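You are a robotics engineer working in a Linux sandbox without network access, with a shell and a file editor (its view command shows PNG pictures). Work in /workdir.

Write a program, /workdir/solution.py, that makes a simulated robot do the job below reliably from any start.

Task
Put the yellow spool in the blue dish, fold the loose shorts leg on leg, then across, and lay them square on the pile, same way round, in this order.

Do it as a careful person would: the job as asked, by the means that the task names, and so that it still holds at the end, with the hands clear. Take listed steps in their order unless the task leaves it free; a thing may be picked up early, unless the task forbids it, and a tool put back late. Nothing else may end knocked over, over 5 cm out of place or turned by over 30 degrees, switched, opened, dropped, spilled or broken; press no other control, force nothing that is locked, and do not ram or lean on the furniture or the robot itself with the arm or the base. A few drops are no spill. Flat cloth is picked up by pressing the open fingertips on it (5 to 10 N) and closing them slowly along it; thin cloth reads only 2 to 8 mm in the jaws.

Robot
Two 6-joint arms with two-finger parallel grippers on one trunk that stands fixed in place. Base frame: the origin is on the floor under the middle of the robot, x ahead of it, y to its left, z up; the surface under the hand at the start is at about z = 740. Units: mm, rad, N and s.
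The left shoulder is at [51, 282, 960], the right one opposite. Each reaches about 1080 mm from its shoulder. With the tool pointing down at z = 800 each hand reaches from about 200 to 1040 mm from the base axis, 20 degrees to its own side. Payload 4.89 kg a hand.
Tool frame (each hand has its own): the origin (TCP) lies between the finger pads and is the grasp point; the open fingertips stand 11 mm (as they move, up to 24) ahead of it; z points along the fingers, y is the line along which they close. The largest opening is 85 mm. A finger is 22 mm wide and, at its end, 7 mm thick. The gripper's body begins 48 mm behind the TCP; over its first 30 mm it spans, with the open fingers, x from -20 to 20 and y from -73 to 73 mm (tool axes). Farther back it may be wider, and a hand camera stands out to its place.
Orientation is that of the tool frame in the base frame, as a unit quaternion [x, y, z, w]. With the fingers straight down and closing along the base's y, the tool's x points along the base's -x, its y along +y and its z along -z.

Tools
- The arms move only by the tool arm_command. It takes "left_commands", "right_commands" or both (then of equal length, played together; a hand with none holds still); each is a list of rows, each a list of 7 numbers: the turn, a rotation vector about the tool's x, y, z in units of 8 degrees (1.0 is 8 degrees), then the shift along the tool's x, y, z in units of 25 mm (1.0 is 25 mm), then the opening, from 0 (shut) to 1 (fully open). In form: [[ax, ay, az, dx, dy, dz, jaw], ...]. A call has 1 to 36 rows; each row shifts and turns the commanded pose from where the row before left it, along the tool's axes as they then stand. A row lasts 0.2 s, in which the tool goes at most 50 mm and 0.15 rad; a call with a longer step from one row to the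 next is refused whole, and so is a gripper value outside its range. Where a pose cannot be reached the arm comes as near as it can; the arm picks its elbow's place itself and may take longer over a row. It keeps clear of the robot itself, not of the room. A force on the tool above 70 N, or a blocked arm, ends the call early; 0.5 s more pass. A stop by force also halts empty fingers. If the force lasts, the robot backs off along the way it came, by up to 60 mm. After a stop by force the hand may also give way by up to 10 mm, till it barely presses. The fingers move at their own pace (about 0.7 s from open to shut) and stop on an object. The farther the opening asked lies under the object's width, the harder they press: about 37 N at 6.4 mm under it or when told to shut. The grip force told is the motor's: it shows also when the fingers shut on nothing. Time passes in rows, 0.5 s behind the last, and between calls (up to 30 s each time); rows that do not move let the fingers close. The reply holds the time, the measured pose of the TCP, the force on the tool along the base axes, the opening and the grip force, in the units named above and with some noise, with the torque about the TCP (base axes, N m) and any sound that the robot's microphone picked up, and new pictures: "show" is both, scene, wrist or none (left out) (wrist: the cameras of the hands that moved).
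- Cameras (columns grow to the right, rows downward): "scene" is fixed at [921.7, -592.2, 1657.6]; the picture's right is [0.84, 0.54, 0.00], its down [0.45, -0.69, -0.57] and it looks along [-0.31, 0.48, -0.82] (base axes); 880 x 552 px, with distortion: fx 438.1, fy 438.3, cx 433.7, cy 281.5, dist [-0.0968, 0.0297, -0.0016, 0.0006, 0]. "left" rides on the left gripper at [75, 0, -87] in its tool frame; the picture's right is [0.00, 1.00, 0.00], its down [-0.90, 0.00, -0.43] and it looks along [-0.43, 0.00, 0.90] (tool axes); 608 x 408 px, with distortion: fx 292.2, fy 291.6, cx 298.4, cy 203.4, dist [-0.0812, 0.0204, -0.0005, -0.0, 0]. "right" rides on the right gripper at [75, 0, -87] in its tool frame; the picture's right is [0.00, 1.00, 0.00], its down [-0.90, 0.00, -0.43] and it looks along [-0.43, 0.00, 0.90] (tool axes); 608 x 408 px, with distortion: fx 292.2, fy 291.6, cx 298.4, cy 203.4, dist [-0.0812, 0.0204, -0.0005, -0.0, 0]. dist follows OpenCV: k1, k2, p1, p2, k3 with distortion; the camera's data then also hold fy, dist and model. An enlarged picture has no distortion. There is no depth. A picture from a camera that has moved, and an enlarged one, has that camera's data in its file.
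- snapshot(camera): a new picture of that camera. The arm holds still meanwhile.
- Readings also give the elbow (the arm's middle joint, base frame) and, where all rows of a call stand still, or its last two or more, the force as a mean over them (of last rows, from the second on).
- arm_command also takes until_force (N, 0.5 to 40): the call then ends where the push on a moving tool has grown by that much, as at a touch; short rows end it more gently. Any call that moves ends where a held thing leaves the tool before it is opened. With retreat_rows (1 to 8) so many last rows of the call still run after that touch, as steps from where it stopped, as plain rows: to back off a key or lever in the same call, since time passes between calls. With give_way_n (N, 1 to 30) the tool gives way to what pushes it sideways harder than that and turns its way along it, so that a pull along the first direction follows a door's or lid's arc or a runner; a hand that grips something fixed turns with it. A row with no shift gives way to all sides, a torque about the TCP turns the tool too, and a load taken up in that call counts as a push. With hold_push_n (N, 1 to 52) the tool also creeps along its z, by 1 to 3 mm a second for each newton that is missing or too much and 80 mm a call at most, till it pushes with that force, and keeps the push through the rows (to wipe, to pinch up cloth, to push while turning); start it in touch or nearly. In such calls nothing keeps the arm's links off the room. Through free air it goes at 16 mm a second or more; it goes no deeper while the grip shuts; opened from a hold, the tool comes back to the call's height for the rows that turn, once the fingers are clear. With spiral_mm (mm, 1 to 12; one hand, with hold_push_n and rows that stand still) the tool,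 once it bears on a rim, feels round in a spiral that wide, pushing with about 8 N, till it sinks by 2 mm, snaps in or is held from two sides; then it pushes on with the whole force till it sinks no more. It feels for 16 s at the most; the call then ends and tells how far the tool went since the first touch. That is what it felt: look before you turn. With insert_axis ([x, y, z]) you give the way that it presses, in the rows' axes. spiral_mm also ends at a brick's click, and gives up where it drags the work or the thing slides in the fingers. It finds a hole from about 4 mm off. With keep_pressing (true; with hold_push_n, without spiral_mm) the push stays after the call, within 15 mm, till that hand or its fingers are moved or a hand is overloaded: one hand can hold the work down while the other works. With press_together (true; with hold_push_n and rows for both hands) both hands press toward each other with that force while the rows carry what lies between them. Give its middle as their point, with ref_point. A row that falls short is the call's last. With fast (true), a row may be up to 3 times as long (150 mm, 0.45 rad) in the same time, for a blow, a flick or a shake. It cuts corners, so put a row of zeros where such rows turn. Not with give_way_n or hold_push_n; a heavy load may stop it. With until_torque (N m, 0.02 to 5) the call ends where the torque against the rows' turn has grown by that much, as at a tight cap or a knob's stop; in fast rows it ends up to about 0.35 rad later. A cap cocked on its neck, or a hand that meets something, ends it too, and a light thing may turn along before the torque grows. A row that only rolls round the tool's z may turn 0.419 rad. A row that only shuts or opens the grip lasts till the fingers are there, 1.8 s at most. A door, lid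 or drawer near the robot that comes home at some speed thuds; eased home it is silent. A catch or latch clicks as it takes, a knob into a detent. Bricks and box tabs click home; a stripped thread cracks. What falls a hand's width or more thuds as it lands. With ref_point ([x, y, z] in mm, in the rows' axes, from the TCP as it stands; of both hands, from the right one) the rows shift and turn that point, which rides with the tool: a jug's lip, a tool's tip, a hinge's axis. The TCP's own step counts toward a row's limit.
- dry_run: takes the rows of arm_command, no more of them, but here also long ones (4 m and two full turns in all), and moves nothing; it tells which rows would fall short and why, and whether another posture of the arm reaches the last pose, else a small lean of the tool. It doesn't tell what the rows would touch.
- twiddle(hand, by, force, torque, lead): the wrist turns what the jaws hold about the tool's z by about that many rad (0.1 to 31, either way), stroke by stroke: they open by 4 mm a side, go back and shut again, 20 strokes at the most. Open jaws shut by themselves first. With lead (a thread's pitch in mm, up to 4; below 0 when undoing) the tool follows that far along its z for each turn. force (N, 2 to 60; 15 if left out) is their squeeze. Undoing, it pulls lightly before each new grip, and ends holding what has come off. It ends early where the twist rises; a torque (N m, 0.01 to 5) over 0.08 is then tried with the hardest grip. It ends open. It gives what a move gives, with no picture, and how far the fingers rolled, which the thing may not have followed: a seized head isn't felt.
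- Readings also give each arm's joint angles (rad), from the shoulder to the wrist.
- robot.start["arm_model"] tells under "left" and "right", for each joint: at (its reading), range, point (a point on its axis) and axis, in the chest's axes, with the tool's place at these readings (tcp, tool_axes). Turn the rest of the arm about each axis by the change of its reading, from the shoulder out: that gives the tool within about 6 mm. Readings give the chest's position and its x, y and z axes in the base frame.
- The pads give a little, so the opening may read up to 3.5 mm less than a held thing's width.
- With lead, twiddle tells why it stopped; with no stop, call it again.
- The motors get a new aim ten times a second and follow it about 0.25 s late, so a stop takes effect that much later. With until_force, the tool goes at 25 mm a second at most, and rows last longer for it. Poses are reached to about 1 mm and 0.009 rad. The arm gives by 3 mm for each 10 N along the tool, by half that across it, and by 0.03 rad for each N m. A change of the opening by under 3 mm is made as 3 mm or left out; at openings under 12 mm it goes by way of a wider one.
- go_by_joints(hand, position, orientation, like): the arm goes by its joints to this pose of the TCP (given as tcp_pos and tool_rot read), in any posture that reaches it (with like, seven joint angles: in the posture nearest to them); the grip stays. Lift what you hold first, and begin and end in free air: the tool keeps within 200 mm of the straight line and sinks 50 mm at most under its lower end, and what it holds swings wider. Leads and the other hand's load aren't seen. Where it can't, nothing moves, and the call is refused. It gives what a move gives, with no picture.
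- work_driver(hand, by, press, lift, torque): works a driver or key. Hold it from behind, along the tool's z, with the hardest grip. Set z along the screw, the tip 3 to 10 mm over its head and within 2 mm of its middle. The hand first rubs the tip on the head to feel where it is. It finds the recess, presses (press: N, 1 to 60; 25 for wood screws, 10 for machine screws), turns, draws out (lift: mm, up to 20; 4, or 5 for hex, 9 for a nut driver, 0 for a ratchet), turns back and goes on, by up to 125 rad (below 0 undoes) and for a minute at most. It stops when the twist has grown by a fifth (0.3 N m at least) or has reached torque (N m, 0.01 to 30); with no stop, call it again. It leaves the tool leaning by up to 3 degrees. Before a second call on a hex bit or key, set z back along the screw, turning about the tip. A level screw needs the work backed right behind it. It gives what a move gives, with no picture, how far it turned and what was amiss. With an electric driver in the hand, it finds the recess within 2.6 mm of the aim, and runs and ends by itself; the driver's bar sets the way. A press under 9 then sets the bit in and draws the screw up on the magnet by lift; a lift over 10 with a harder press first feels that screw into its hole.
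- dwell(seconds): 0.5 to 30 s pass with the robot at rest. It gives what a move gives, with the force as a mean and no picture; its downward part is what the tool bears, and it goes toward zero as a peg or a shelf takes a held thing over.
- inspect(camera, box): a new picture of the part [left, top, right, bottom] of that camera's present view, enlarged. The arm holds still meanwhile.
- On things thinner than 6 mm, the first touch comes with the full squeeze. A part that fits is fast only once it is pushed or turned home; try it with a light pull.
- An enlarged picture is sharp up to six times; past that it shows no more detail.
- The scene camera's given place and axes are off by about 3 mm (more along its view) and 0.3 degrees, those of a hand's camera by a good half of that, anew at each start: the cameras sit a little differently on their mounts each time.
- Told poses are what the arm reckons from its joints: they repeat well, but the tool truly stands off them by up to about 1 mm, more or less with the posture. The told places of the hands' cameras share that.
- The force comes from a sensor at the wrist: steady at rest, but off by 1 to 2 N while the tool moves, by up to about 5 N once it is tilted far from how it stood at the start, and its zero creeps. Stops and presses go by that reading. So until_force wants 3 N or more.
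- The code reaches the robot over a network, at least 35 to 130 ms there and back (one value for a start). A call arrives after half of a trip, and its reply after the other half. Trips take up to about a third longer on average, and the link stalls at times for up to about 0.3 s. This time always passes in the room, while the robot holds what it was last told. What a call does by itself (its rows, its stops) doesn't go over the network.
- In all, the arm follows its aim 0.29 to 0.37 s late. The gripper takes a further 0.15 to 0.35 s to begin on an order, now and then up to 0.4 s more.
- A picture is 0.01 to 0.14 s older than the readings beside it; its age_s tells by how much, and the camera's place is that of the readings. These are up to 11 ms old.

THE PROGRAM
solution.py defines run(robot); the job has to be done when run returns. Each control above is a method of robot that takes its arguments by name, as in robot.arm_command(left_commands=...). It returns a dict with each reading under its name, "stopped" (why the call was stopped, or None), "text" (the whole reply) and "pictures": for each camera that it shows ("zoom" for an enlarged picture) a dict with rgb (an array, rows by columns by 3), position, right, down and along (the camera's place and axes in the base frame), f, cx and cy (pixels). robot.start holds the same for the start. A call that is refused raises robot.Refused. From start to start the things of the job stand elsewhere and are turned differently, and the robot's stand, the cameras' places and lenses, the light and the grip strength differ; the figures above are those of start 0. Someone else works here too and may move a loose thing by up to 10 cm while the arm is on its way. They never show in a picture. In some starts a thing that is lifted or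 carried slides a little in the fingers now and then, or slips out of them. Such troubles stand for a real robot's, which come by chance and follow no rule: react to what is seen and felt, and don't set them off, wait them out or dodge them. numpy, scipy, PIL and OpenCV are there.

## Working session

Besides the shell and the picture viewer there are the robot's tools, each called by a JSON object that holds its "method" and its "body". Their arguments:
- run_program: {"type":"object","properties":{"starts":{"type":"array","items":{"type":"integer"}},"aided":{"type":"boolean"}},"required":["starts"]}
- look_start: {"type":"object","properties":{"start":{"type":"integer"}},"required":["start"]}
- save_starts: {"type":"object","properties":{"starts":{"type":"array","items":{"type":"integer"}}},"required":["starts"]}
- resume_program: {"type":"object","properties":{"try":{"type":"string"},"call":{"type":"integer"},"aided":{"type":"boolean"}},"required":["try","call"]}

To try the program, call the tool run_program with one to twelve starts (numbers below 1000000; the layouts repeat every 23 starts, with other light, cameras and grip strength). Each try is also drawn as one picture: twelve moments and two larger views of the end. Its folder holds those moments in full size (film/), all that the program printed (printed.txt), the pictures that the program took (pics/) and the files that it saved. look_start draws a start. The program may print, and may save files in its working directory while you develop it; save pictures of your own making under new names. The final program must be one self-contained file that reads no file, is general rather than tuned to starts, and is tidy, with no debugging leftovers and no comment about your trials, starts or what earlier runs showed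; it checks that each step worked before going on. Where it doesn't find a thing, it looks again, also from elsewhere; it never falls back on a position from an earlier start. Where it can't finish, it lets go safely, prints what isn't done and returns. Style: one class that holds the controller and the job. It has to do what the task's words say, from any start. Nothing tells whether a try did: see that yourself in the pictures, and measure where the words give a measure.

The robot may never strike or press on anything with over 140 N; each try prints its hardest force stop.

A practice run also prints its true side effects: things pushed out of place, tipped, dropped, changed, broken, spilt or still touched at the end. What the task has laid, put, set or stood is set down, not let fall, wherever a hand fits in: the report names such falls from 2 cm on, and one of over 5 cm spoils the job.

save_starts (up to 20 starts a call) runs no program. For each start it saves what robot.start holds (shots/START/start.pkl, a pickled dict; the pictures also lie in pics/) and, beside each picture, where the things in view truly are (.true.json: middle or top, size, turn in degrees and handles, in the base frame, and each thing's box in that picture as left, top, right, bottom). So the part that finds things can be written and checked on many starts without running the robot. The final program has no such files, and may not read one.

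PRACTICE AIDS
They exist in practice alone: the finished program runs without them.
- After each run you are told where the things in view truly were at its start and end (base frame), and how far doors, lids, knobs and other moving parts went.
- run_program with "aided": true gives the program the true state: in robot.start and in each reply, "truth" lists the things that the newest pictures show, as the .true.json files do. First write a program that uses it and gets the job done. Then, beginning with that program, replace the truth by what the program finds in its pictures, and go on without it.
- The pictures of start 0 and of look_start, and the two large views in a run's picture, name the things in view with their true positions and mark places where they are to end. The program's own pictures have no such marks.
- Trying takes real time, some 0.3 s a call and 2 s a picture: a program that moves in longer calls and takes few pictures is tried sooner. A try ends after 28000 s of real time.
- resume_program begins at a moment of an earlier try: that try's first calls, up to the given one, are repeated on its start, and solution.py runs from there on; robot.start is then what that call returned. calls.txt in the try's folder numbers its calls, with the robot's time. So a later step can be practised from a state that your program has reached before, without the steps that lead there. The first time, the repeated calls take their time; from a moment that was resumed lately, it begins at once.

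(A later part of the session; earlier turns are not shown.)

```bash
cd /workdir && cat dev.py solution.py v/p.py v/sum.py v/t.py
```

```text
import time, pickle, os, json
from job import *
import job
np.set_printoptions(precision=1, suppress=True, linewidth=250)
class DevMixin:
    def model(self):
        return self.robot.start.get("arm_model") or pickle.load(open("/workdir/shots/0/start.pkl","rb"))["arm_model"]
    t0 = time.time(); count = 0; cap = 2700; calls = 0; truth = None
    def note(self, *a):
        with open("log.txt", "a") as f: print(f"[{time.time()-self.t0:5.0f} {self.state['clock']:6.1f}]", *a, file=f)
    def log_move(self, commands, options, miss):
        if time.time() - self.t0 > self.cap: raise TimeoutError
        r = self.state; hs = [k[:-9] for k in commands]
        self.note(" cmd", len(next(iter(commands.values()))), options or "", " ".join(f"{h[0].upper()}{np.round(self.measured(h)[0]).astype(int).tolist()} g{self.gap(h)} F{r[h+'_wrist_force']}" for h in hs), f"miss {miss:.0f}", r["stopped"] or "",
                  " | ".join(l for l in r["text"].split("\n") if l.split(":")[0] not in r and not l.startswith("pic") and l.strip())[:300])
    def true_cloth(self):
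        for t in self.truth or []:
            if t["name"].startswith("loose"): return t
    def show(self, name, view, mask=None, marks=(), lines=()):
        im = np.clip(view["tint"]*np.float32([200,185,160])*1.15, 0, 255).astype(np.uint8); im[~view["seen"]] = (40,0,40)
        im = np.ascontiguousarray(im[..., ::-1])
        if mask is not None:
            cs,_ = cv2.findContours(mask.astype(np.uint8), cv2.RETR_LIST, cv2.CHAIN_APPROX_NONE); cv2.drawContours(im, cs, -1, (0,160,0), 1)
        for m in marks:
            c = cell(m); cv2.drawMarker(im, (int(c[1]), int(c[0])), (0,255,255), cv2.MARKER_CROSS, 12, 1)
        for l in lines:
            cv2.polylines(im, [np.int32(np.round(cell(l)[:, ::-1]))], True, (0,0,255), 1)
        t = self.true_cloth()
        if t and "own_corners" in t:
            for p, col in zip(t["own_corners"]+[t["neck"]], [(0,0,255),(0,128,255),(255,255,0),(255,0,0),(255,0,255)]):
                c = cell(p); cv2.circle(im, (int(c[1]), int(c[0])), 4, col, -1)
            self.note("truth", name, t["own_corners"], t["neck"], t["lies_open"], t["top_z"])
        self.count += 1
        if self.table is not None:
            a, b = np.maximum(cell(self.table[0]-40).astype(int),0), cell(self.table[1]+40).astype(int); im = im[a[0]:b[0], a[1]:b[1]]
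        cv2.imwrite(f"m_{self.count:02d}_{name}.png", im[::-1, ::-1])
    def keep(self, name, pics):
        self.count += 1
        pickle.dump({"thing": [{k: v for k, v in p.items() if k not in ("tint", "warmth")} for p in pics], "truth": self.truth, "mem": {k: getattr(self, k, None) for k in MEM},
                     "state": {k:v for k,v in self.state.items() if k!="pictures"}}, open(f"k_{self.count:02d}_{name}.pkl","wb"))
        self.note("kept", self.count, name)
    def peek(self, name):
        for cam in ("scene",) + tuple(h for h in HANDS if self.jaw[h] == 0):
            r = self.robot.snapshot(camera=cam); self.count += 1
            cv2.imwrite(f"p_{self.count:02d}_{name}_{cam}.jpg", r["pictures"][cam]["rgb"][..., ::-1])
    def snap(self, name, cam="left"):
        r = self.robot.snapshot(camera=cam); self.count += 1
        cv2.imwrite(f"p_{self.count:02d}_{name}_{cam}.jpg", r["pictures"][cam]["rgb"][..., ::-1])
    def eye(self, h, eye, target):
        eye = np.array(eye, float); ray = unit(np.array(target, float) - eye); side = unit(np.cross(ray, UP)) * -1
        rot = np.column_stack([np.cross(side, ray), side, ray]) @ turn([0, 1, 0], 10)
        if rot[2, 0] < 0: rot = np.column_stack([np.cross(-side, ray), -side, ray]) @ turn([0, 1, 0], 10)
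        return eye - rot @ CAMERA_AT, rot, 1.0
    def recall(self, f):
        k = pickle.load(open(f, "rb"))
        for n, v in k.get("mem", {"table": k.get("table")}).items(): setattr(self, n, v)
        if self.table is not None: self.wall = self.table[1, 0] - 15
        if self.pile is not None and self.dish is not None: self.mark_obstacles()
        return k
    def pile_note(self, view, cloth, errors):
        own, pile = (local(GRID[mask], *self.target) for mask in (cloth, self.pile)); t = self.true_cloth()
        self.note("on pile", " ".join(f"{n}({e[0]:.0f},{e[1]:.0f})" for n, (_, e) in zip("ABHWC", errors)), "near/right", np.round(own.min(0) - pile.min(0)), "far/left", np.round(own.max(0) - pile.max(0)), "area", area_of(cloth),
                  "| true", np.round(local(np.array(t["own_corners"] + [t["neck"]])[:, :2], *self.target)).astype(int).tolist() if t else None, t and t["top_z"])
        self.show("end", view, cloth, [placed(p, *self.target) for p, _ in errors], lines=[placed(FOLDED, *self.target)])
MEM = ("table", "dish", "pile", "shorts_at", "target")
class Dev(DevMixin, Job):
    no_redo = False; cap = 4200
    start_no = int(os.getcwd().split("start")[-1]) if "start" in os.getcwd() else 0
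    cross_push = (7.0, 10.0)[start_no % 2]
    def pull_on_pile(self, tip, angle, shift):
        v = self.start_no // 23 % 3
        self.note("pull", v, np.round(tip), angle, np.round(shift))
        if v == 0: return super().pull_on_pile(tip, angle, shift)
        if v == 1:
            way = heading(unit(shift) + direction(angle))
            grips = self.grips("right", placed(tip - 24 * direction(way), *self.target), self.target[1] + way, None, PILE_HEIGHT + 8)
            self.gather({"right": grips[0][1]}, 60, 12)
            self.snap("pull", "right")
            with contextlib.suppress(RuntimeError):
                self.move({"step": 10, "right": (self.pos("right") + at(placed(shift, (0, 0), self.target[1]), 0),)}, {"rows": 2})
            return self.release(["right"], self.gap("right") + 22)
        grips = self.grips("right", placed(tip - 36 * direction(angle), *self.target), self.target[1] + angle + 90, 1.0, PILE_HEIGHT + 8)
        p, rot = grips[0][1]
        self.travel({"right": (p + 70 * UP, rot, 20 / FULL_GAP)})
        self.move({"step": 25, "right": (p,)})
        self.move({"rows": 4}, {"step": 8, "right": (self.pos("right") + at(placed(shift, (0, 0), self.target[1]), 0),)}, {"rows": 1}, hold_push_n=4.0)
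        self.snap("pull", "right")
        self.move({"step": 25, **self.raised(["right"], 70)})
import sys, traceback
sys.path.insert(0, "/workdir")
from dev import *
def run(robot):
    job = Dev(robot)
    try:
        job.work()
    except Exception as error:
        job.note("CRASH", traceback.format_exc())
        print("crash", repr(error))
import sys,re; sys.path.insert(0,"/workdir")
from off import *
c=offline(); ims=[]; c.show=lambda *a,**k: None; px=int(sys.argv[1])
for d in sys.argv[2:]:
    fs=sorted(glob.glob(d+"/k_*_pile.pkl"))
    for i,f in enumerate(fs):
        pics=load(c,f); c.look_at_pile=lambda: pics; c.note=lambda *a: None
        log=open(d+"/log.txt").read(); n=int(f.split("k_")[1].split("_")[0])
        if re.search(rf"kept {n} pile\n[^\n]*\] fit",log): c.bare_pile=c.chart(pics,44); continue
        try: view,cloth=c.shorts_on_pile()
        except RuntimeError as e: print(f,e); continue
        er=c.corner_errors(cloth); c.note=lambda *a: print(f[5:-9],*a[1:]); c.pile_note(view,cloth,er)
        k=px/440; P=placed(np.dstack(np.meshgrid(np.linspace(350,-90,px),np.linspace(100,-340,px),indexing="ij")),*c.target)
        u,v,_=project(pics[0],np.dstack([P,np.full(P.shape[:2],784)])); im=cv2.remap(pics[0]["rgb"],u.astype(np.float32),v.astype(np.float32),cv2.INTER_CUBIC).astype(np.float32)
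        im=np.ascontiguousarray((np.clip(im/np.percentile(im,85),0,1)**.6*255).astype(np.uint8)[...,::-1]); q=lambda p: np.int32(np.round(((100,350)-np.array(p)[...,::-1])*k))
        cv2.polylines(im,[q(FOLDED)],True,(0,0,255),1); cv2.polylines(im,[q(local(outline(cloth),*c.target))],True,(0,200,0),1)
        for p,e in er: cv2.circle(im,tuple(q(p).tolist()),3,(0,255,255),-1)
        t=c.true_cloth()
        if t:
            for p,col in zip(t["own_corners"]+[t["neck"]],[(0,0,255),(0,128,255),(255,255,0),(255,0,0),(255,0,255)]): cv2.circle(im,tuple(q(local(p[:2],*c.target)).tolist()),3,col,-1)
        cv2.putText(im,f[5:-9],(3,14),0,0.45,(255,0,0),1); ims.append(im)
        if os.environ.get("D"): ims.append(np.dstack([np.clip(sample(c.dbg,P)*150,0,255).astype(np.uint8)]*3))
n=1920//px; ims+=[np.zeros_like(ims[0])]*(-len(ims)%min(n,len(ims)))
cv2.imwrite("v/s.jpg",np.vstack([np.hstack(ims[i:i+n]) for i in range(0,len(ims),n)]))
import sys,re
for d in sys.argv[1:]:
    out=[]; k=None; seen=set()
    for l in open(d+"/log.txt"):
        m=re.match(r"\[\s*\d+\s+([\d.]+)\] (.*)",l)
        if not m: continue
        t,r=float(m[1]),m[2]
        if r.startswith("kept") and r.endswith("look"): k=r.split()[1]; out.append(f"\n   {t:.0f} k{k}")
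        elif r.startswith("fit"):
            n=r.split()[1]; mm=re.search(r"misfit ([\d.]+) area ([\d.]+)",r); out.append({"23":"S","18":"S","13":"H","9":"F"}[n]+f"{float(mm[1]):.0f}/{float(mm[2])/1000:.0f}")
        elif r.startswith("edges"): out.append("e["+",".join(x[0] for x in re.findall(r"'(seam|waist)'",r))+"]")
        elif r.startswith("trail"): out.append("trail")
        elif r.startswith("lay "): out.append("lay"+r.split("span")[1].split(".")[0].replace(" ",""))
        elif r.startswith("fold "): out.append("FOLD")
        elif r.startswith("bridge"): out.append("br"+str(re.findall(r"int64\((\d+)\), np.float64\((\d+)",r)).replace("'","").replace(" ",""))
        elif r.startswith("flaps"): out.append(r)
        elif r.startswith("pile plan"): out.append("PILE "+r[10:50])
        elif r.startswith("pull"): out.append("\n     "+r)
        elif r.startswith("CRASH"): out.append("CRASH")
        elif r.startswith("on pile"): out.append("\n     "+re.sub(r"(\.\d)\d+",r"\1",r))
        elif r.startswith("ERROR"): out.append("!"+r[6:60])
        elif "70 N" in r: out.append("!70N")
    s=" ".join(out)
    print(d, s if "-l" in sys.argv[0] else re.sub(r"\n   (?! )","| ",s))
import sys; sys.path.insert(0,"/workdir")
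from off import *
class F(Dev):
    def move(self,*legs,**o):
        if not self.feasible(legs): print("   INFEASIBLE move", sys._getframe(1).f_code.co_name, sys._getframe(2).f_code.co_name, [{h:(np.round(v[0]) if v and v[0] is not None else None) for h,v in l.items() if h in HANDS} for l in legs])
        for h,t in self.tracks(legs).items(): self.aim[h]=t[-1][:2]; self.jaw[h]=t[-1][2]
    def expect_cloth(self,h): pass
    show=keep=peek=snap=lambda *a,**k: None
    def gap(self,h): return 10
    def stretch(self,m): return m-50
    def take_tail(self,h,way): self.pinch_corner(h,[(self.pos(OTHER[h])[:2]-450*way,way)])
    def lay(self,end,angle,*a): self.last=(end,angle); return super().lay(end,angle,*a)
    def look_at_shorts(self,h): self.up(); return None, self.zipped
    def up(self): self.travel({x:self.view_pose(x,(650,SIDE[x]*200+100),660) for x in HANDS})
    def measure_pile(self): self.travel({"left":self.rest_pose("left"),"right":self.view_pose("right",GRID[self.pile].mean(0),500)})
L=json.load(open("/workdir/v/layouts.json")); mode=sys.argv[1]
for n in (sys.argv[2:] or L):
    l=L[n]; c=offline(F); c.most_slant=int(os.environ.get('S',36)); t=time.time(); A=l["angle"]; c.target=(placed((-1,14),l["origin"],A),A); c.pile=filled(placed(FOLDED,*c.target)); c.dish=(np.array(l["dish"]),l["dish_yaw"])
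    far=l["table"][1][0] if l["table"] else round((l["dish"][0]+258)/50)*50+4
    c.table=np.array([[far-758,-950],[far,l["table"][1][1] if l["table"] else 648.]]); c.wall=far-15; c.mark_obstacles(); c.shorts_at=np.array([far-400,250.])
    print(n,c.table.tolist()); c.note=lambda *a: print("    ",*a) if a[0] not in ("trail","lay","bridge") and (mode!="pile" or a[0]=="pile plan") else None
    m=filled(c.shorts_at+np.array([110*direction(a) for a in range(0,360,30)]))
    try:
      if mode=="all":
        c.shake_out(m); c.up(); c.shorts_at=np.array([far-400,250.]); c.shake_out(m); e,a=c.last; c.up()
        m=filled(placed([(0,-310),(400,-178),(400,178),(0,310)],e,a))
        print("     hems", c.lay_by_hems(m,placed([(0,-310),(460,300)],e,a))); e,a=c.last; c.up(); m=filled(placed([(0,-310),(400,-178),(400,178),(0,310)],e,a))
        assert c.lay_by_waist(m,placed([(400,-178),(400,178)],e,a)); e,a=c.last; o=e+15*direction(a); a+=180; c.up()
        c.zipped=filled(placed(np.vstack([OUTER_SEAM,OUTER_SEAM[::-1]*(1,-1)]),o,a))
        assert c.fold_leg_on_leg(filled(placed(SPREAD,o,a)),o,a); c.up(); a=195; o=c.shorts_at-placed((230,120),(0,0),a)
      else: a=195; o=np.array([far-758+480,200.])
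      c.up(); assert c.fold_across(filled(placed(HALVED,o,a)),o,a); c.up(); o=c.shorts_at+(-130,145)
      assert c.lay_on_pile(filled(placed(FOLDED,o,0)),o,0); c.measure_pile()
    except (RuntimeError,AssertionError,TypeError) as e: print("   ERR",repr(e),e.__traceback__.tb_lineno)
    print("  t",round(time.time()-t,1))
```

```bash
cd /workdir && sed -n 1300,1310p job.py; cat off.py zoom.py; ls v | head -100; python3 v/sum.py runs/028_start* | cut -c1-900; cat v/layouts.json | head -c 1500
```

```text
                print(f"Not done ({error}):", "; ".join(name for name, _, _ in steps[i:]))
                break
        else:
            print("The spool is in the dish, and the shorts lie folded on the pile.")
        self.let_go()


def run(robot):
    Job(robot).work()
from dev import *
import glob
class _R:
    def snapshot(self, camera): return {"pictures": {camera: self.pic}}
def offline(cls=Dev):
    r=_R(); r.start=pickle.load(open("/workdir/shots/0/start.pkl","rb")); c=cls(r); c.note=lambda *a: None; return c
def load(c,f):
    k=c.recall(f); c.state.update(k["state"]); pics=[]
    c.aim={h:c.measured(h) for h in HANDS}
    for p in k["thing"]:
        c.robot.pic=p; c.clear_pixels=lambda *a: p["clear"]; pics.append(c.picture("left"))
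    c.truth=k["truth"]
    return pics
import sys; sys.path.insert(0,"/workdir")
from off import *
c=offline(); ims=[]; out,half,px=sys.argv[1],float(sys.argv[2]),int(sys.argv[3])
for f in sys.argv[4:]:
    f,*ctr=f.split("@"); pics=load(c,glob.glob(f)[0]); mid=np.array([float(x) for x in ctr[0].split(",")]) if ctr else np.r_[c.shorts_at,746]
    g=np.linspace(half,-half,px); P=np.dstack([*np.meshgrid(mid[0]+g,mid[1]+g,indexing="ij"),np.full((px,px),mid[2])])
    im=np.zeros((px,px,3),np.float32); best=np.full((px,px),np.inf)
    for p in pics:
        u,v,d=(a.astype(np.float32) for a in project(p,P)); cost=np.hypot(1.5*np.linalg.norm(P[...,:2]-p["position"][:2],axis=2),p["position"][2]-740)
        use=(cv2.remap(p["clear"].astype(np.uint8),u,v,0)>0)&(cost<best); wood=np.median((p["rgb"]/np.maximum(p["tint"],1e-3)).reshape(-1,3),axis=0)
        im[use]=(cv2.remap(p["rgb"].astype(np.float32),u,v,cv2.INTER_CUBIC)/wood)[use]; best[use]=cost[use]
    im=np.ascontiguousarray((np.clip(im*[1.0,.92,.8],0,1)**0.7*255).astype(np.uint8)[...,::-1]); t=c.true_cloth()
    if t and "own_corners" in t:
        for q,col in zip(t["own_corners"]+[t["neck"]],[(0,0,255),(0,128,255),(255,255,0),(255,0,0),(255,0,255)]):
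            o=(half-(np.array(q[:2])-mid[:2]))/(2*half)*px; cv2.circle(im,(int(o[1]),int(o[0])),3,col,-1); cv2.putText(im,str(int(q[2]-740)),(int(o[1])+4,int(o[0])),0,0.45,col,1)
    cv2.putText(im,f[5:-4],(3,14),0,0.45,(255,0,0),1); ims.append(im)
n=max(1,1920//px); ims+=[np.zeros_like(ims[0])]*(-len(ims)%min(n,len(ims)))
cv2.imwrite(out,np.vstack([np.hstack(ims[i:i+n]) for i in range(0,len(ims),n)]))
a.jpg
cal.py
dbg.py
dry.py
e.py
f.py
g.py
h.py
job_024.py
job_025.py
job_028.py
job_old.py
lay.py
layouts.json
layouts.py
o.py
p.py
pilebox.py
s.jpg
sheet0.jpg
sheet1.jpg
sheet2.jpg
sheet3.jpg
smoke.py
solution_stub.py
sp.py
sum.py
t.py
t2.py
t3.py
t30.txt
t39.txt
t45.txt
runs/028_start103 | 37 k4 S272/41 e[] trail trail lay590 | 114 k10 S146/136 e[s] lay590 | 144 k12 S169/154 e[w,s] lay261 | 170 k14 S32/211 br[(44,136),(56,96)] | 191 k16 br[(24,32),(24,32)] FOLD | 218 k19 H14/113 flaps 0.0 FOLD | 244 k22 F12/72 F6/72 PILE 0 (3.3, 39, 0, [(28, 20), (-12, 20)], [[ 
     on pile A(-8,1) B(-1,-2) H(-9,-21) W(8,1) C(9,22) near/right [ 3. 17.] far/left [-3. -0.] area 66932.0 | true [[219, -229], [219, -251], [267, -170], [233, -168], [250, -14]] 812.0 
     pull 1 [257. -26.] 45 [ 9. 22.] 
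     on pile A(-9,-0) B(-31,1) H(-10,-20) W(6,-1) C(8,-9) near/right [10. 17.] far/left [15. 11.] area 68760.0 | true [[221, -230], [221, -251], [285, -149], [257, -134], [259, 11]] 811.0 
     pull 1 [  31. -269.] -135 [-31.   1.] 
     on pile A(-6,-0) B(3,-2) H(4,-4) W(9,1) C(18,3) near/right [1. 6.] far/left [-4.  4.] area 69516.0 | true [[196, -255], [188, -277], [263, -180], [229, -171], [256, -30]] 807.0 
     pull 1 [248.  -7.] 45 [18.  3.] 
     on pile A(-17,1) B(-7,-1) H(-4,-9) W(-5,-8) C(-2,5) near/right [6. 6.] far/left [19.  9.] area 72416.0 | true [[196, -255], [188, -277], [278, -176], [250, -161], [282, -20]] 812.0 flaps 24.0
runs/028_start109 | 32 k2 S273/41 e[] trail trail lay590 | 109 k8 S163/180 e[w,s,s] lay266 | 136 k10 S42/209 br[(40,156),(58,120)] | 156 k12 br[(0,32),(0,32)] FOLD | 183 k15 H15/121 flaps 0.0 FOLD | 208 k18 F30/73 F8/71 PILE 0 (5.5, 48, 0, [(28, 20), (-12, 20)], [[ 
     on pile A(-6,-2) B(-7,-1) H(-6,-31) W(8,-5) C(16,-4) near/right [-1. 14.] far/left [-5.  6.] area 67740.0 | true [[165, -199], [202, -219], [249, -154], [252, -176], [243, 5]] 809.0 
     pull 1 [ 188. -257.] -50 [ -6. -31.] 
     on pile A(-28,11) B(-13,12) H(6,3) W(14,42) C(2,44) near/right [2. 3.] far/left [  6. -11.] area 66688.0 | true [[168, -233], [206, -263], [256, -207], [252, -233], [269, -56]] 816.0 
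     pull 1 [264. -48.] 45 [ 2. 44.] 
     on pile A(-18,6) B(-28,8) H(-31,-21) W(-19,-13) C(0,2) near/right [7. 3.] far/left [25.  0.] area 70704.0 | true [[168, -233], [207, -262], [272, -175], [289, -171], [267, -2]] 811.0 
     pull 1 [ 18. -10.] 135 [-18.   6.] 
     on pile A(0,15) B(-14,5) H(-15,-23) W(10,-24) C(39,-20) near/right [-5.  6.] far/left [-0. 20.] area 68496.0 | true [[168, -232], [205, -256], [250, -151], [262, -143], [229, 21]] 810.0 
     pull 1 [ 254. -158.] -40 [ 10. -24.] 
     on pile A(-7,6) B(-15,5) H(-12,-21) W(-5,-1) C(12,4) near/right [4. 7.] far/left [ 8. -3.] area 68684.0 | true [[168, -232], [206, -257], [255, -176], [275, -184], [263, -18]] 814.0 flaps 0.0
runs/028_start114 | 37 k4 S293/40 e[] trail trail lay590 | 108 k10 S144/175 e[s,w] lay277 | 133 k12 S30/227 br[(44,112),(58,76)] | 156 k14 br[(27,32),(27,32)] FOLD | 186 k17 H11/113 flaps 0.0 FOLD | 215 k20 F16/68 F7/72 PILE 30 (3.5, 36, 0, [(32, 20), (-12, 20)], [ 
     on pile A(-2,-3) B(2,-5) H(19,-25) W(9,-6) C(17,-1) near/right [ 0. 12.] far/left [-6. 20.] area 69448.0 | true [[212, -202], [191, -236], [259, -155], [238, -163], [231, 20]] 815.0 
     pull 1 [ 163. -263.] -50 [ 19. -25.] 
     on pile A(-3,8) B(-3,2) H(2,3) W(6,-5) C(17,-2) near/right [4. 4.] far/left [1. 5.] area 70348.0 | true [[218, -215], [203, -260], [271, -168], [249, -180], [238, 3]] 813.0 flaps 0.0
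runs/028_start117 | 35 k4 S274/40 e[] trail trail lay582 | 100 k10 S141/143 e[s] lay590 | 129 k12 S146/170 e[w,s] lay282 | 155 k14 S34/219 br[(44,136),(56,100)] | 176 k16 br[(22,32),(22,32)] FOLD | 204 k19 H8/116 flaps 0.0 FOLD | 227 k22 F23/71 F6/72 PILE 35 (7.6, 51, 0, [(28, 20), (-12, 20)], [ 
     on pile A(14,1) B(4,-8) H(12,-73) W(25,-25) C(49,-23) near/right [-12.  23.] far/left [-18.  23.] area 62564.0 | true [[179, -160], [215, -188], [247, -118], [233, -159], [218, 16]] 814.0 
     pull 2 [ 170. -215.] -50 [  9. -54.] 
     on pile A(13,5) B(4,-8) H(24,-42) W(26,10) C(27,14) near/right [-9. 19.] far/left [-11.  13.] area 64688.0 | true [[177, -162], [216, -206], [253, -131], [227, -212], [229, -40]] 811.0 
     pull 2 [ 158. -246.] -50 [ 24. -42.] 
     on pile A(13,10) B(4,-6) H(12,-38) W(29,13) C(17,-1) near/right [-7. 18.] far/left [-11.  12.] area 66284.0 | true [[177, -162], [216, -206], [253, -131], [225, -224], [232, -51]] 813.0 
     pull 2 [ 170. -250.] -50 [ 12. -38.] 
     on pile A(10,13) B(4,-6) H(-4,-34) W(33,31) C(28,4) near/right [-3. 14.] far/left [-11.  12.] area 67228.0 | true [[177, -162], [216, -207], [253, -131], [231, -231], [234, -60]] 817.0 
     pull 2 [ 186. -254.] -50 [ -4. -34.] 
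     on pile A(4,6) B(2,3) H(-5,-28) W(29,13) C(29,8) near/right [-1. 12.] far/left [-9. 12.] area 68504.0 | true [[177, -162], [215, -208], [253, -132], [227, -243], [235, -70]] 820.0 
     pull 2 [237. -12.] 45 [29.  8.] 
     on pile A(2,5) B(-1,0) H(-8,-34) W(22,12) C(9,33) near/right [ 1. 12.] far/left [-3. 12.] area 69516.0 | true [[177, -162], [215, -208], [258, -133], [229, -240], [252, -64]] 814.0 
     pull 2 [257. -37.] 45 [ 9. 33.] 
     on pile A(2,11) B(2,-5) H(-5,-41) W(20,28) C(11,12) near/right [ 1. 17.] far/left [-3. 12.] area 68712.0 | true [[177, -162], [220, -202], [258, -133], [246, -218], [259, -37]] 811.0 
     pull 2 [ 187. -247.] -50 [ -5. -41.] 
     on pile A(-4,2) B(1,-3) H(-9,-32) W(25,33) C(10,15) near/right [ 2. 12.] far/left [-3. 12.] area 70784.0 | true [[177, -162], [216, -209], [258, -133], [240, -238], [256, -61]] 818.0 flaps 196.0
runs/028_start132 | 34 k2 S285/41 e[] trail !the shorts are not in the hand | 84 k6 S282/41 e[] trail trail lay590 | 154 k12 S161/163 e[w,s] lay289 | 180 k14 S28/210 br[(42,156),(58,124)] | 204 k16 br[(42,32),(42,32)] FOLD | 236 k19 H10/114 flaps 0.0 FOLD | 261 k22 F27/70 F8/71 PILE 0 (5.5, 48, 0, [(28, 20), (-12, 20)], [[ 
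     on pile A(-8,3) B(-10,1) H(31,-39) W(9,-3) C(13,1) near/right [ 5. 16.] far/left [-5.  4.] area 62628.0 | true [[178, -208], [170, -191], [246, -172], [214, -171], [251, -10]] 822.0 
     pull 2 [ 151. -249.] -50 [ 31. -39.] 
     on pile A(-9,2) B(-10,1) H(26,-40) W(11,-0) C(14,4) near/right [ 3. 16.] far/left [-5. -2.] area 63048.0 | true [[182, -206], [172, -191], [250, -173], [215, -172], [252, -12]] 817.0 
     pull 2 [ 156. -248.] -50 [ 26. -40.] 
     on pile A(-7,4) B(-17,3) H(-2,-38) W(20,11) C(10,25) near/right [ 9. 14.] far/left [-4. -3.] area 60616.0 | true [[183, -205], [172, -191], [261, -199], [217, -173], [254, -28]] 820.0 
     pull 2 [ 184. -250.] -50 [ -2. -38.] 
     on pile A(-25,12) B(-10,3) H(-3,-32) W(20,31) C(12,41) near/right [10. 12.] far/left [-5. -4.] area 61156.0 | true [[184, -206], [173, -190], [251, -220], [217, -174], [257, -46]] 823.0 
     pull 2 [254. -45.] 45 [12. 41.] 
     on pile A(-8,3) B(-23,6) H(12,-42) W(15,-8) C(19,3) near/right [ 7. 14.] far/left [ 3. -3.] area 61328.0 | true [[184, -206], [173, -190], [267, -184], [218, -174], [266, -14]] 814.0 
     pull 2 [ 170. -246.] -50 [ 12. -42.] 
     on pile A(-23,12) B(-19,5) H(-5,-35) W(3,14) C(2,30) near/right [14. 12.] far/left [ 3. -4.] area 60568.0 | true [[184, -206], [173, -190], [268, -205], [218, -175], [266, -29]] 819.0 
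     pull 2 [ 23. -16.] 135 [-23.  12.] 
     on pile A(-11,6) B(-19,5) H(16,-41) W(10,-4) C(21,15) near/right [ 8. 13.] far/left [ 1. -4.] area 62208.0 | true [[184, -206], [173, -190], [256, -196], [218, -175], [266, -27]] 813.0 
     pull 2 [ 166. -247.] -50 [ 16. -41.] 
     on pile A(-7,5) B(-17,5) H(-4,-35) W(10,21) C(7,26) near/right [ 9. 13.] far/left [ 2. -4.] area 62192.0 | true [[185, -206], [172, -191], [260, -211], [218, -175], [267, -36]] 816.0 flaps 0.0
runs/028_start137 | 38 k4 S286/40 e[] trail trail lay590 | 108 k10 S157/177 e[s,w] lay276 | 136 k12 S14/227 br[(44,128),(58,92)] | 159 k14 br[(14,32),(14,32)] FOLD | 189 k17 H10/114 flaps 0.0 FOLD | 215 k20 F17/70 F6/72 PILE 30 (3.5, 36, 0, [(32, 20), (-12, 20)], [ 
     on pile A(8,-1) B(4,-6) H(-9,-33) W(8,-31) C(16,-0) near/right [-9. 13.] far/left [-5. 24.] area 70216.0 | true [[194, -205], [217, -232], [254, -146], [235, -146], [222, 35]] 807.0 
     pull 2 [ 256. -151.] -40 [  8. -31.] 
     on pile A(12,2) B(3,-3) H(-4,-29) W(16,-11) C(16,0) near/right [-9. 12.] far/left [-7. 13.] area 70656.0 | true [[194, -205], [217, -233], [254, -147], [239, -172], [232, 17]] 810.0 
     pull 2 [ 248. -171.] -40 [ 16. -11.] 
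     on pile A(10,2) B(3,-4) H(-9,-30) W(9,-7) C(18,-2) near/right [-6. 12.] far/left [-6. 11.] area 69592.0 | true [[195, -206], [218, -233], [255, -147], [245, -173], [234, 16]] 809.0 
     pull 2 [ 191. -258.] -50 [ -9. -30.] 
     on pile A(3,2) B(2,-3) H(2,3) W(9,-1) C(17,-1) near/right [1. 2.] far/left [-5. -0.] area 70184.0 | true [[196, -207], [206, -267], [256, -166], [243, -191], [244, -3]] 807.0 flaps 0.0
runs/028_start71 | 38 k4 S272/40 e[] trail trail lay590 | 110 k10 S133/200 e[s,w,s] lay283 | 135 k12 S31/207 br[(44,144),(56,128)] | 159 k14 br[(44,40),(48,32)] FOLD | 190 k17 H10/112 flaps 0.0 FOLD | 216 k20 F22/71 F6/71 PILE 35 (7.6, 51, 0, [(28, 20), (-12, 20)], [ 
     on pile A(2,-3) B(5,-12) H(22,-65) W(19,-24) C(32,-13) near/right [-4. 31.] far/left [-18.  17.] area 59776.0 | true [[168, -200], [201, -184], [186, -156], [234, -158], [240, 16]] 821.0 
     pull 0 [ 160. -223.] -50 [ 18. -52.] 
     on pile A(-5,17) B(-15,3) H(-3,-17) W(30,38) C(10,52) near/right [ 6. 11.] far/left [ -3. -18.] area 61304.0 | true [[176, -209], [205, -243], [195, -207], [236, -228], [258, -58]] 827.0 
     pull 0 [256. -56.] 45 [10. 52.] 
     on pile A(-9,4) B(-35,8) H(-5,-16) W(9,1) C(-1,5) near/right [ 9. 10.] far/left [ 6. -3.] area 65692.0 | true [[175, -208], [215, -240], [227, -171], [274, -168], [275, -8]] 820.0 
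     pull 0 [  35. -276.] -135 [-35.   8.] 
     on pile A(-5,24) B(-4,1) H(3,-19) W(10,8) C(22,24) near/right [ 2. 16.] far/left [-3. -3.] area 63028.0 | true [[164, -221], [183, -263], [218, -184], [251, -197], [268, -30]] 823.0 
     pull 0 [244. -28.] 45 [22. 24.] 
     on pile A(-25,3) B(-18,2) H(-8,-17) W(10,2) C(-17,4) near/right [21.  9.] far/left [23. -3.] area 65040.0 | true [[165, -220], [197, -257], [232, -165], [279, -155], [291, -7]] 826.0 
     pull 0 [25. -7.] 135 [-25.   3.] 
     on pile A(-10,4) B(-4,-3) H(-4,-15) W(9,1) C(1,-5) near/right [ 6. 14.] far/left [5. 6.] area 67460.0 | true [[164, -221], [194, -256], [232, -165], [276, -154], [266, 6]] 820.0 flaps 52.0
runs/028_start79 | 35 k4 S275/41 e[] trail trail lay590 | 99 k10 S118/173 e[w,s] lay297 | 124 k12 S39/208 br[(44,156),(58,128)] | 144 k14 br[(42,36),(48,32)] FOLD | 172 k17 H42/117 S163/117 e[s] lay525 | 199 k19 S139/170 e[s] lay590 | 228 k21 S157/171 e[w,s] lay283 | 253 k23 S25/228 br[(44,152),(58,120)] | 274 k25 br[(20,32),(20,32)] FOLD | 298 k28 H12/113 flaps 0.0 FOLD | 323 k31 F20/70 F7/70 PILE 25 (1.2, 15, 0, [(32, -8), (-12, 20)], [ 
     on pile A(-4,2) B(-0,-6) H(-1,-7) W(10,-13) C(15,1) near/right [ 0. 10.] far/left [-5.  8.] area 69240.0 | true [[212, -227], [216, -265], [258, -160], [227, -174], [236, 9]] 806.0 
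     pull 0 [ 254. -169.] -40 [ 10. -13.] 
     on pile A(-5,-0) B(-15,2) H(-12,-15) W(8,-3) C(12,4) near/right [ 4. 11.] far/left [-5. -0.] area 67972.0 | true [[212, -227], [217, -264], [266, -174], [248, -178], [255, -7]] 811.0 flaps 0.0
runs/028_start80 | 39 k4 S269/41 e[] trail trail lay576 | 116 k10 S139/145 e[s] lay590 | 147 k12 S167/163 e[w] lay283 | 174 k14 S18/225 br[(44,140),(58,100)] | 195 k16 br[(0,32),(0,32)] FOLD | 224 k19 H58/106 S133/107 e[s] lay547 | 258 k21 S114/160 e[] trail trail lay590 | 340 k27 S144/141 e[s] !70N lay590 | 368 k29 S161/171 e[w,s,s] lay271 | 394 k31 S62/212 br[(44,148),(56,116)] | 417 k33 br[(24,32),(24,32)] FOLD | 447 k36 H6/113 flaps 0.0 FOLD CRASH
runs/028_start86 | 31 k2 S281/41 e[] trail trail lay590 | 107 k8 S150/186 e[w,s,s] lay287 | 135 k10 S30/228 br[(44,144),(56,116)] | 156 k12 br[(16,32),(16,32)] e[w,s,s] !the shorts are not in the hand | 180 k14 S44/214 br[(20,32),(20,32)] e[w,s,s] lay273 | 210 k16 S20/223 br[(44,80),(58,44)] | 229 k18 br[(0,32),(0,32)] e[s,s,w] !the shorts are not in the hand | 254 k20 S39/214 br[(0,32),(0,32)] FOLD | 281 k23 H44/119 S169/119 e[s] lay546 | 310 k25 S157/168 e[s] trail trail lay590 | 390 k31 S141/138 e[s] lay590 | 419 k33 S172/158 e[w] lay279 | 444 k35 S17/220 br[(43,104),(58,48)] | 468 k37 br[(0,32),(0,32)] FOLD CRASH
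runs/028_start91 | 40 k4 S277/40 e[] trail trail lay590 | 116 k10 S155/171 e[s,s] lay590 | 145 k12 S117/192 e[s,w,s] lay283 | 172 k14 S27/230 br[(44,148),(58,116)] | 195 k16 br[(40,32),(40,32)] FOLD | 224 k19 H9/115 flaps 0.0 FOLD | 251 k22 F18/72 F6/72 PILE 20 (3.5, 36, 0, [(32, 20), (-12, 20)], [ 
     on pile A(2,12) B(2,-4) H(-7,-22) W(8,-3) C(30,-7) near/right [-0. 14.] far/left [-5.  8.] area 66748.0 | true [[206, -223], [223, -248], [259, -158], [239, -174], [237, 5]] 810.0 
     pull 0 [236.   3.] 45 [30. -7.] 
     on pile A(-10,-4) B(-13,3) H(-8,-23) W(6,-3) C(7,4) near/right [ 5. 14.] far/left [6. 6.] area 68040.0 | true [[206, -224], [223, -249], [279, -162], [264, -162], [271, -1]] 812.0 flaps 4.0
runs/028_start94 | 41 k4 S271/40 e[] trail trail !stopped in row 9 (right hand): the held thing left the | 95 k8 S234/63 e[] trail trail lay590 | 167 k14 S135/146 e[s] lay590 | 194 k16 S156/177 e[w,s,s] lay275 | 220 k18 S24/222 br[(44,152),(56,120)] | 238 k20 br[(18,32),(18,32)] FOLD | 264 k23 H10/113 flaps 0.0 FOLD | 287 k26 F28/70 F6/72 PILE 35 (7.6, 51, 0, [(28, 20), (-12, 20)], [ 
     on pile A(8,2) B(4,-9) H(-6,-79) W(47,10) C(52,-27) near/right [-7. 22.] far/left [-26.  29.] area 59796.0 | true [[153, -188], [209, -189], [210, -139], [228, -158], [217, 28]] 821.0 
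     pull 1 [ 188. -209.] -50 [ -4. -55.] 
     on pile A(-8,14) B(1,1) H(-6,-25) W(7,1) C(10,42) near/right [ 3. 18.] far/left [-3. -3.] area 64176.0 | true [[154, -204], [205, -259], [222, -199], [227, -237], [256, -61]] 816.0 
     pull 1 [256. -46.] 45 [10. 42.] 
     on pile A(-13,-5) B(-10,0) H(-10,-29) W(-2,-15) C(5,-5) near/right [ 9. 19.] far/left [7. 9.] area 67148.0 | true [[153, -203], [208, -257], [254, -153], [273, -173], [264, -3]] 819.0 
     pull 1 [ 192. -259.] -50 [-10. -29.] 
     on pile A(-8,-0) B(-13,-1) H(-11,-18) W(-2,-9) C(5,4) near/right [ 9. 19.] far/left [6. 4.] area 66820.0 | true [[153, -204], [196, -269], [255, -158], [274, -189], [261, -19]] 817.0 flaps 0.0
{"0": {"origin": [442.39723223908766, -487.44372902260915], "angle": 6.0, "dish": [848.0, -370.0], "dish_yaw": -90.0, "table": [[348.0, -946.0], [1106.0, 648.0]]}, "1": {"origin": [286.20816816332535, -423.5649508081734], "angle": 8.0, "dish": [698.0, -320.0], "dish_yaw": -90.0, "table": [[346.0, -898.0], [954.0, 698.0]]}, "2": {"origin": [574.9440288007609, -523.7050572449208], "angle": -23.0, "dish": [535.0, -300.0], "dish_yaw": 5.0, "table": [[256.0, -998.0], [1006.0, 600.0]]}, "3": {"origin": [283.37876266183844, -411.23021019659507], "angle": 12.0, "dish": [698.0, -320.0], "dish_yaw": -90.0, "table": [[254.0, -900.0], [948.0, 694.0]]}, "4": {"origin": [542.3124000851514, -435.4156412684772], "angle": 16.0, "dish": [848.0, -270.0], "dish_yaw": -90.0, "table": [[350.0, -850.0], [1108.0, 742.0]]}, "5": {"origin": [407.28035408848166, -443.9860612112132], "angle": 7.0, "dish": [798.0, -420.0], "dish_yaw": -90.0, "table": null}, "6": {"origin": [420.03803117442476, -499.05727164648397], "angle": -6.0, "dish": [798.0, -420.0], "dish_yaw": -90.0, "table": [[344.0, -1002.0], [1054.0, 598.0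]]}, "7": {"origin": [456.4109316164206, -583.7346005202903], "angle": -1.0, "dish": [898.0, -620.0], "dish_yaw": -90.0, "table": [[392.0, -1198.0], [1152.0, 404.0]]}, "8": {"origin": [508.55815779355214, -400.93872866137406], "angle": 5.0, "dish": [588.0, -161.0], "dish_yaw": -179.0, "table": [[296.0, -946.0], [1054.0, 652.0]]}, "9": {"origin": [488.4109316164206, -349.73460052029026], "angle"
```

```bash
cd /workdir && python3 v/p.py 380 runs/028_start91 runs/028_start114 runs/028_start137 runs/028_start103 runs/028_start79 | cut -c1-250
```

```text
028_start91/k_26 A(2,12) B(2,-4) H(-7,-22) W(8,-3) C(30,-7) near/right [-0. 14.] far/left [-5.  8.] area 66748.0 | true [[206, -223], [223, -248], [259, -158], [239, -174], [237, 5]] 810.0
028_start91/k_29 A(-10,-4) B(-13,3) H(-8,-23) W(6,-3) C(7,4) near/right [ 5. 14.] far/left [6. 6.] area 68040.0 | true [[206, -224], [223, -249], [279, -162], [264, -162], [271, -1]] 812.0
028_start114/k_24 A(-2,-3) B(2,-5) H(19,-25) W(9,-6) C(17,-1) near/right [ 0. 12.] far/left [-6. 20.] area 69448.0 | true [[212, -202], [191, -236], [259, -155], [238, -163], [231, 20]] 815.0
028_start114/k_27 A(-3,8) B(-3,2) H(2,3) W(6,-5) C(17,-2) near/right [4. 4.] far/left [1. 5.] area 70348.0 | true [[218, -215], [203, -260], [271, -168], [249, -180], [238, 3]] 813.0
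028_start137/k_24 A(8,-1) B(4,-6) H(-9,-33) W(8,-31) C(16,-0) near/right [-9. 13.] far/left [-5. 24.] area 70216.0 | true [[194, -205], [217, -232], [254, -146], [235, -146], [222, 35]] 807.0
028_start137/k_27 A(12,2) B(3,-3) H(-4,-29) W(16,-11) C(16,0) near/right [-9. 12.] far/left [-7. 13.] area 70656.0 | true [[194, -205], [217, -233], [254, -147], [239, -172], [232, 17]] 810.0
028_start137/k_30 A(10,2) B(3,-4) H(-9,-30) W(9,-7) C(18,-2) near/right [-6. 12.] far/left [-6. 11.] area 69592.0 | true [[195, -206], [218, -233], [255, -147], [245, -173], [234, 16]] 809.0
028_start137/k_33 A(3,2) B(2,-3) H(2,3) W(9,-1) C(17,-1) near/right [1. 2.] far/left [-5. -0.] area 70184.0 | true [[196, -207], [206, -267], [256, -166], [243, -191], [244, -3]] 807.0
028_start103/k_26 A(-8,1) B(-1,-2) H(-9,-21) W(8,1) C(9,22) near/right [ 3. 17.] far/left [-3. -0.] area 66932.0 | true [[219, -229], [219, -251], [267, -170], [233, -168], [250, -14]] 812.0
028_start103/k_29 A(-9,-0) B(-31,1) H(-10,-20) W(6,-1) C(8,-9) near/right [10. 17.] far/left [15. 11.] area 68760.0 | true [[221, -230], [221, -251], [285, -149], [257, -134], [259, 11]] 811.0
028_start103/k_32 A(-6,-0) B(3,-2) H(4,-4) W(9,1) C(18,3) near/right [1. 6.] far/left [-4.  4.] area 69516.0 | true [[196, -255], [188, -277], [263, -180], [229, -171], [256, -30]] 807.0
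028_start103/k_35 A(-17,1) B(-7,-1) H(-4,-9) W(-5,-8) C(-2,5) near/right [6. 6.] far/left [19.  9.] area 72416.0 | true [[196, -255], [188, -277], [278, -176], [250, -161], [282, -20]] 812.0
028_start79/k_35 A(-4,2) B(-0,-6) H(-1,-7) W(10,-13) C(15,1) near/right [ 0. 10.] far/left [-5.  8.] area 69240.0 | true [[212, -227], [216, -265], [258, -160], [227, -174], [236, 9]] 806.0
028_start79/k_38 A(-5,-0) B(-15,2) H(-12,-15) W(8,-3) C(12,4) near/right [ 4. 11.] far/left [-5. -0.] area 67972.0 | true [[212, -227], [217, -264], [266, -174], [248, -178], [255, -7]] 811.0
```

View /workdir/v/s.jpg

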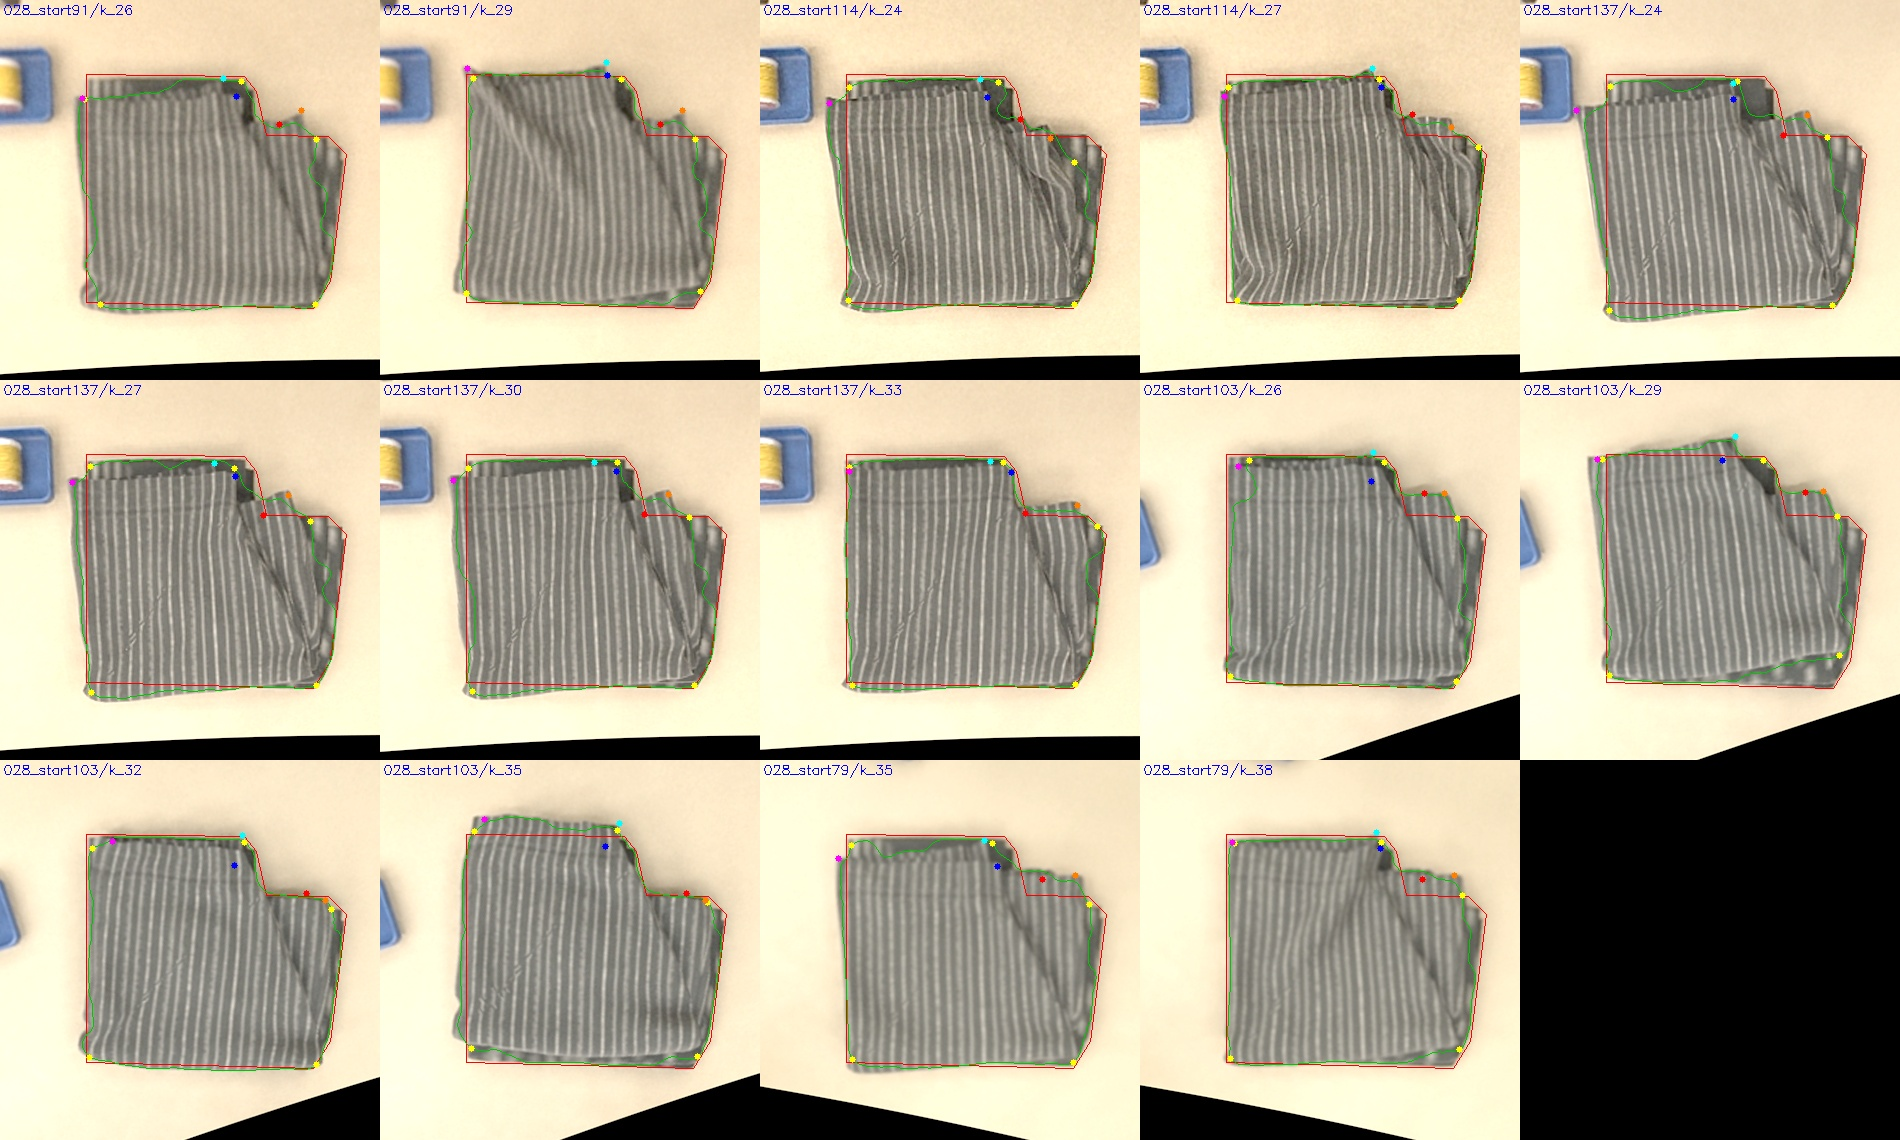

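```bash
cd /workdir && ls runs/028_start79 runs/028_start79/film; cat runs/028_start79/printed.txt | head; ls runs/028_start79/.. | tail -20; cat shots/0/pics/*scene.true.json 2>/dev/null | head -c 3000 || ls shots/0
```

```text
runs/028_start79:
calls.txt
film
film.png
k_04_look.pkl
k_06_tail.pkl
k_08_tail.pkl
k_10_look.pkl
k_12_look.pkl
k_14_look.pkl
k_17_look.pkl
k_19_look.pkl
k_21_look.pkl
k_23_look.pkl
k_25_look.pkl
k_28_look.pkl
k_31_look.pkl
k_33_pile.pkl
k_35_pile.pkl
k_38_pile.pkl
log.txt
m_01_survey.png
m_02_survey.png
m_03_survey.png
m_05_look.png
m_07_tail.png
m_09_tail.png
m_11_look.png
m_13_look.png
m_15_look.png
m_18_look.png
m_20_look.png
m_22_look.png
m_24_look.png
m_26_look.png
m_29_look.png
m_32_look.png
m_36_end.png
m_39_end.png
p_16_hung_scene.jpg
p_27_hung_scene.jpg
p_30_hung_scene.jpg
p_34_carried_scene.jpg
p_37_pull_right.jpg
pics
printed.txt
solution.py

runs/028_start79/film:
00_0s.png
01_26s.png
02_45s.png
03_80s.png
04_104s.png
05_124s.png
06_161s.png
07_193s.png
08_240s.png
09_287s.png
10_335s.png
11_401s.png
The pinch was cut short: stopped in row 8 (left hand): the held thing left the tool; the commanded pose is now the measured one
The spool is in the dish, and the shorts lie folded on the pile.
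025_start57
025_start60
025_start63
025_start64
025_start66
025_start68
026_start48
027_start49
028_start103
028_start109
028_start114
028_start117
028_start132
028_start137
028_start71
028_start79
028_start80
028_start86
028_start91
028_start94
{"time_s": 0.0, "things": [{"name": "yellow spool", "centre": [540.0, -40.0, 758.0], "size": [35.0, 35.0, 52.0], "yaw": -140.0, "tilt": 90, "foot_top_z": [740.0, 775.0], "box": [417, 260, 433, 285]}, {"name": "fold dish", "top": [848.0, -370.0, 744.0], "size": [104.0, 84.0], "yaw": -90.0}, {"name": "loose pinstripe shorts", "centre": [645.0, 306.0, 776.0], "corners": [[755.0, 215.0, 743.0], [651.0, 426.0, 741.0], [538.0, 340.0, 793.0], [633.0, 176.0, 741.0]], "top_z": 866.0, "own_corners": [[594.0, 303.0, 741.0], [634.0, 191.0, 741.0], [743.0, 212.0, 744.0], [721.0, 361.0, 742.0]], "lies_open": 0.17, "neck": [686.0, 239.0, 741.0], "box": [480, 164, 559, 248]}]}
```

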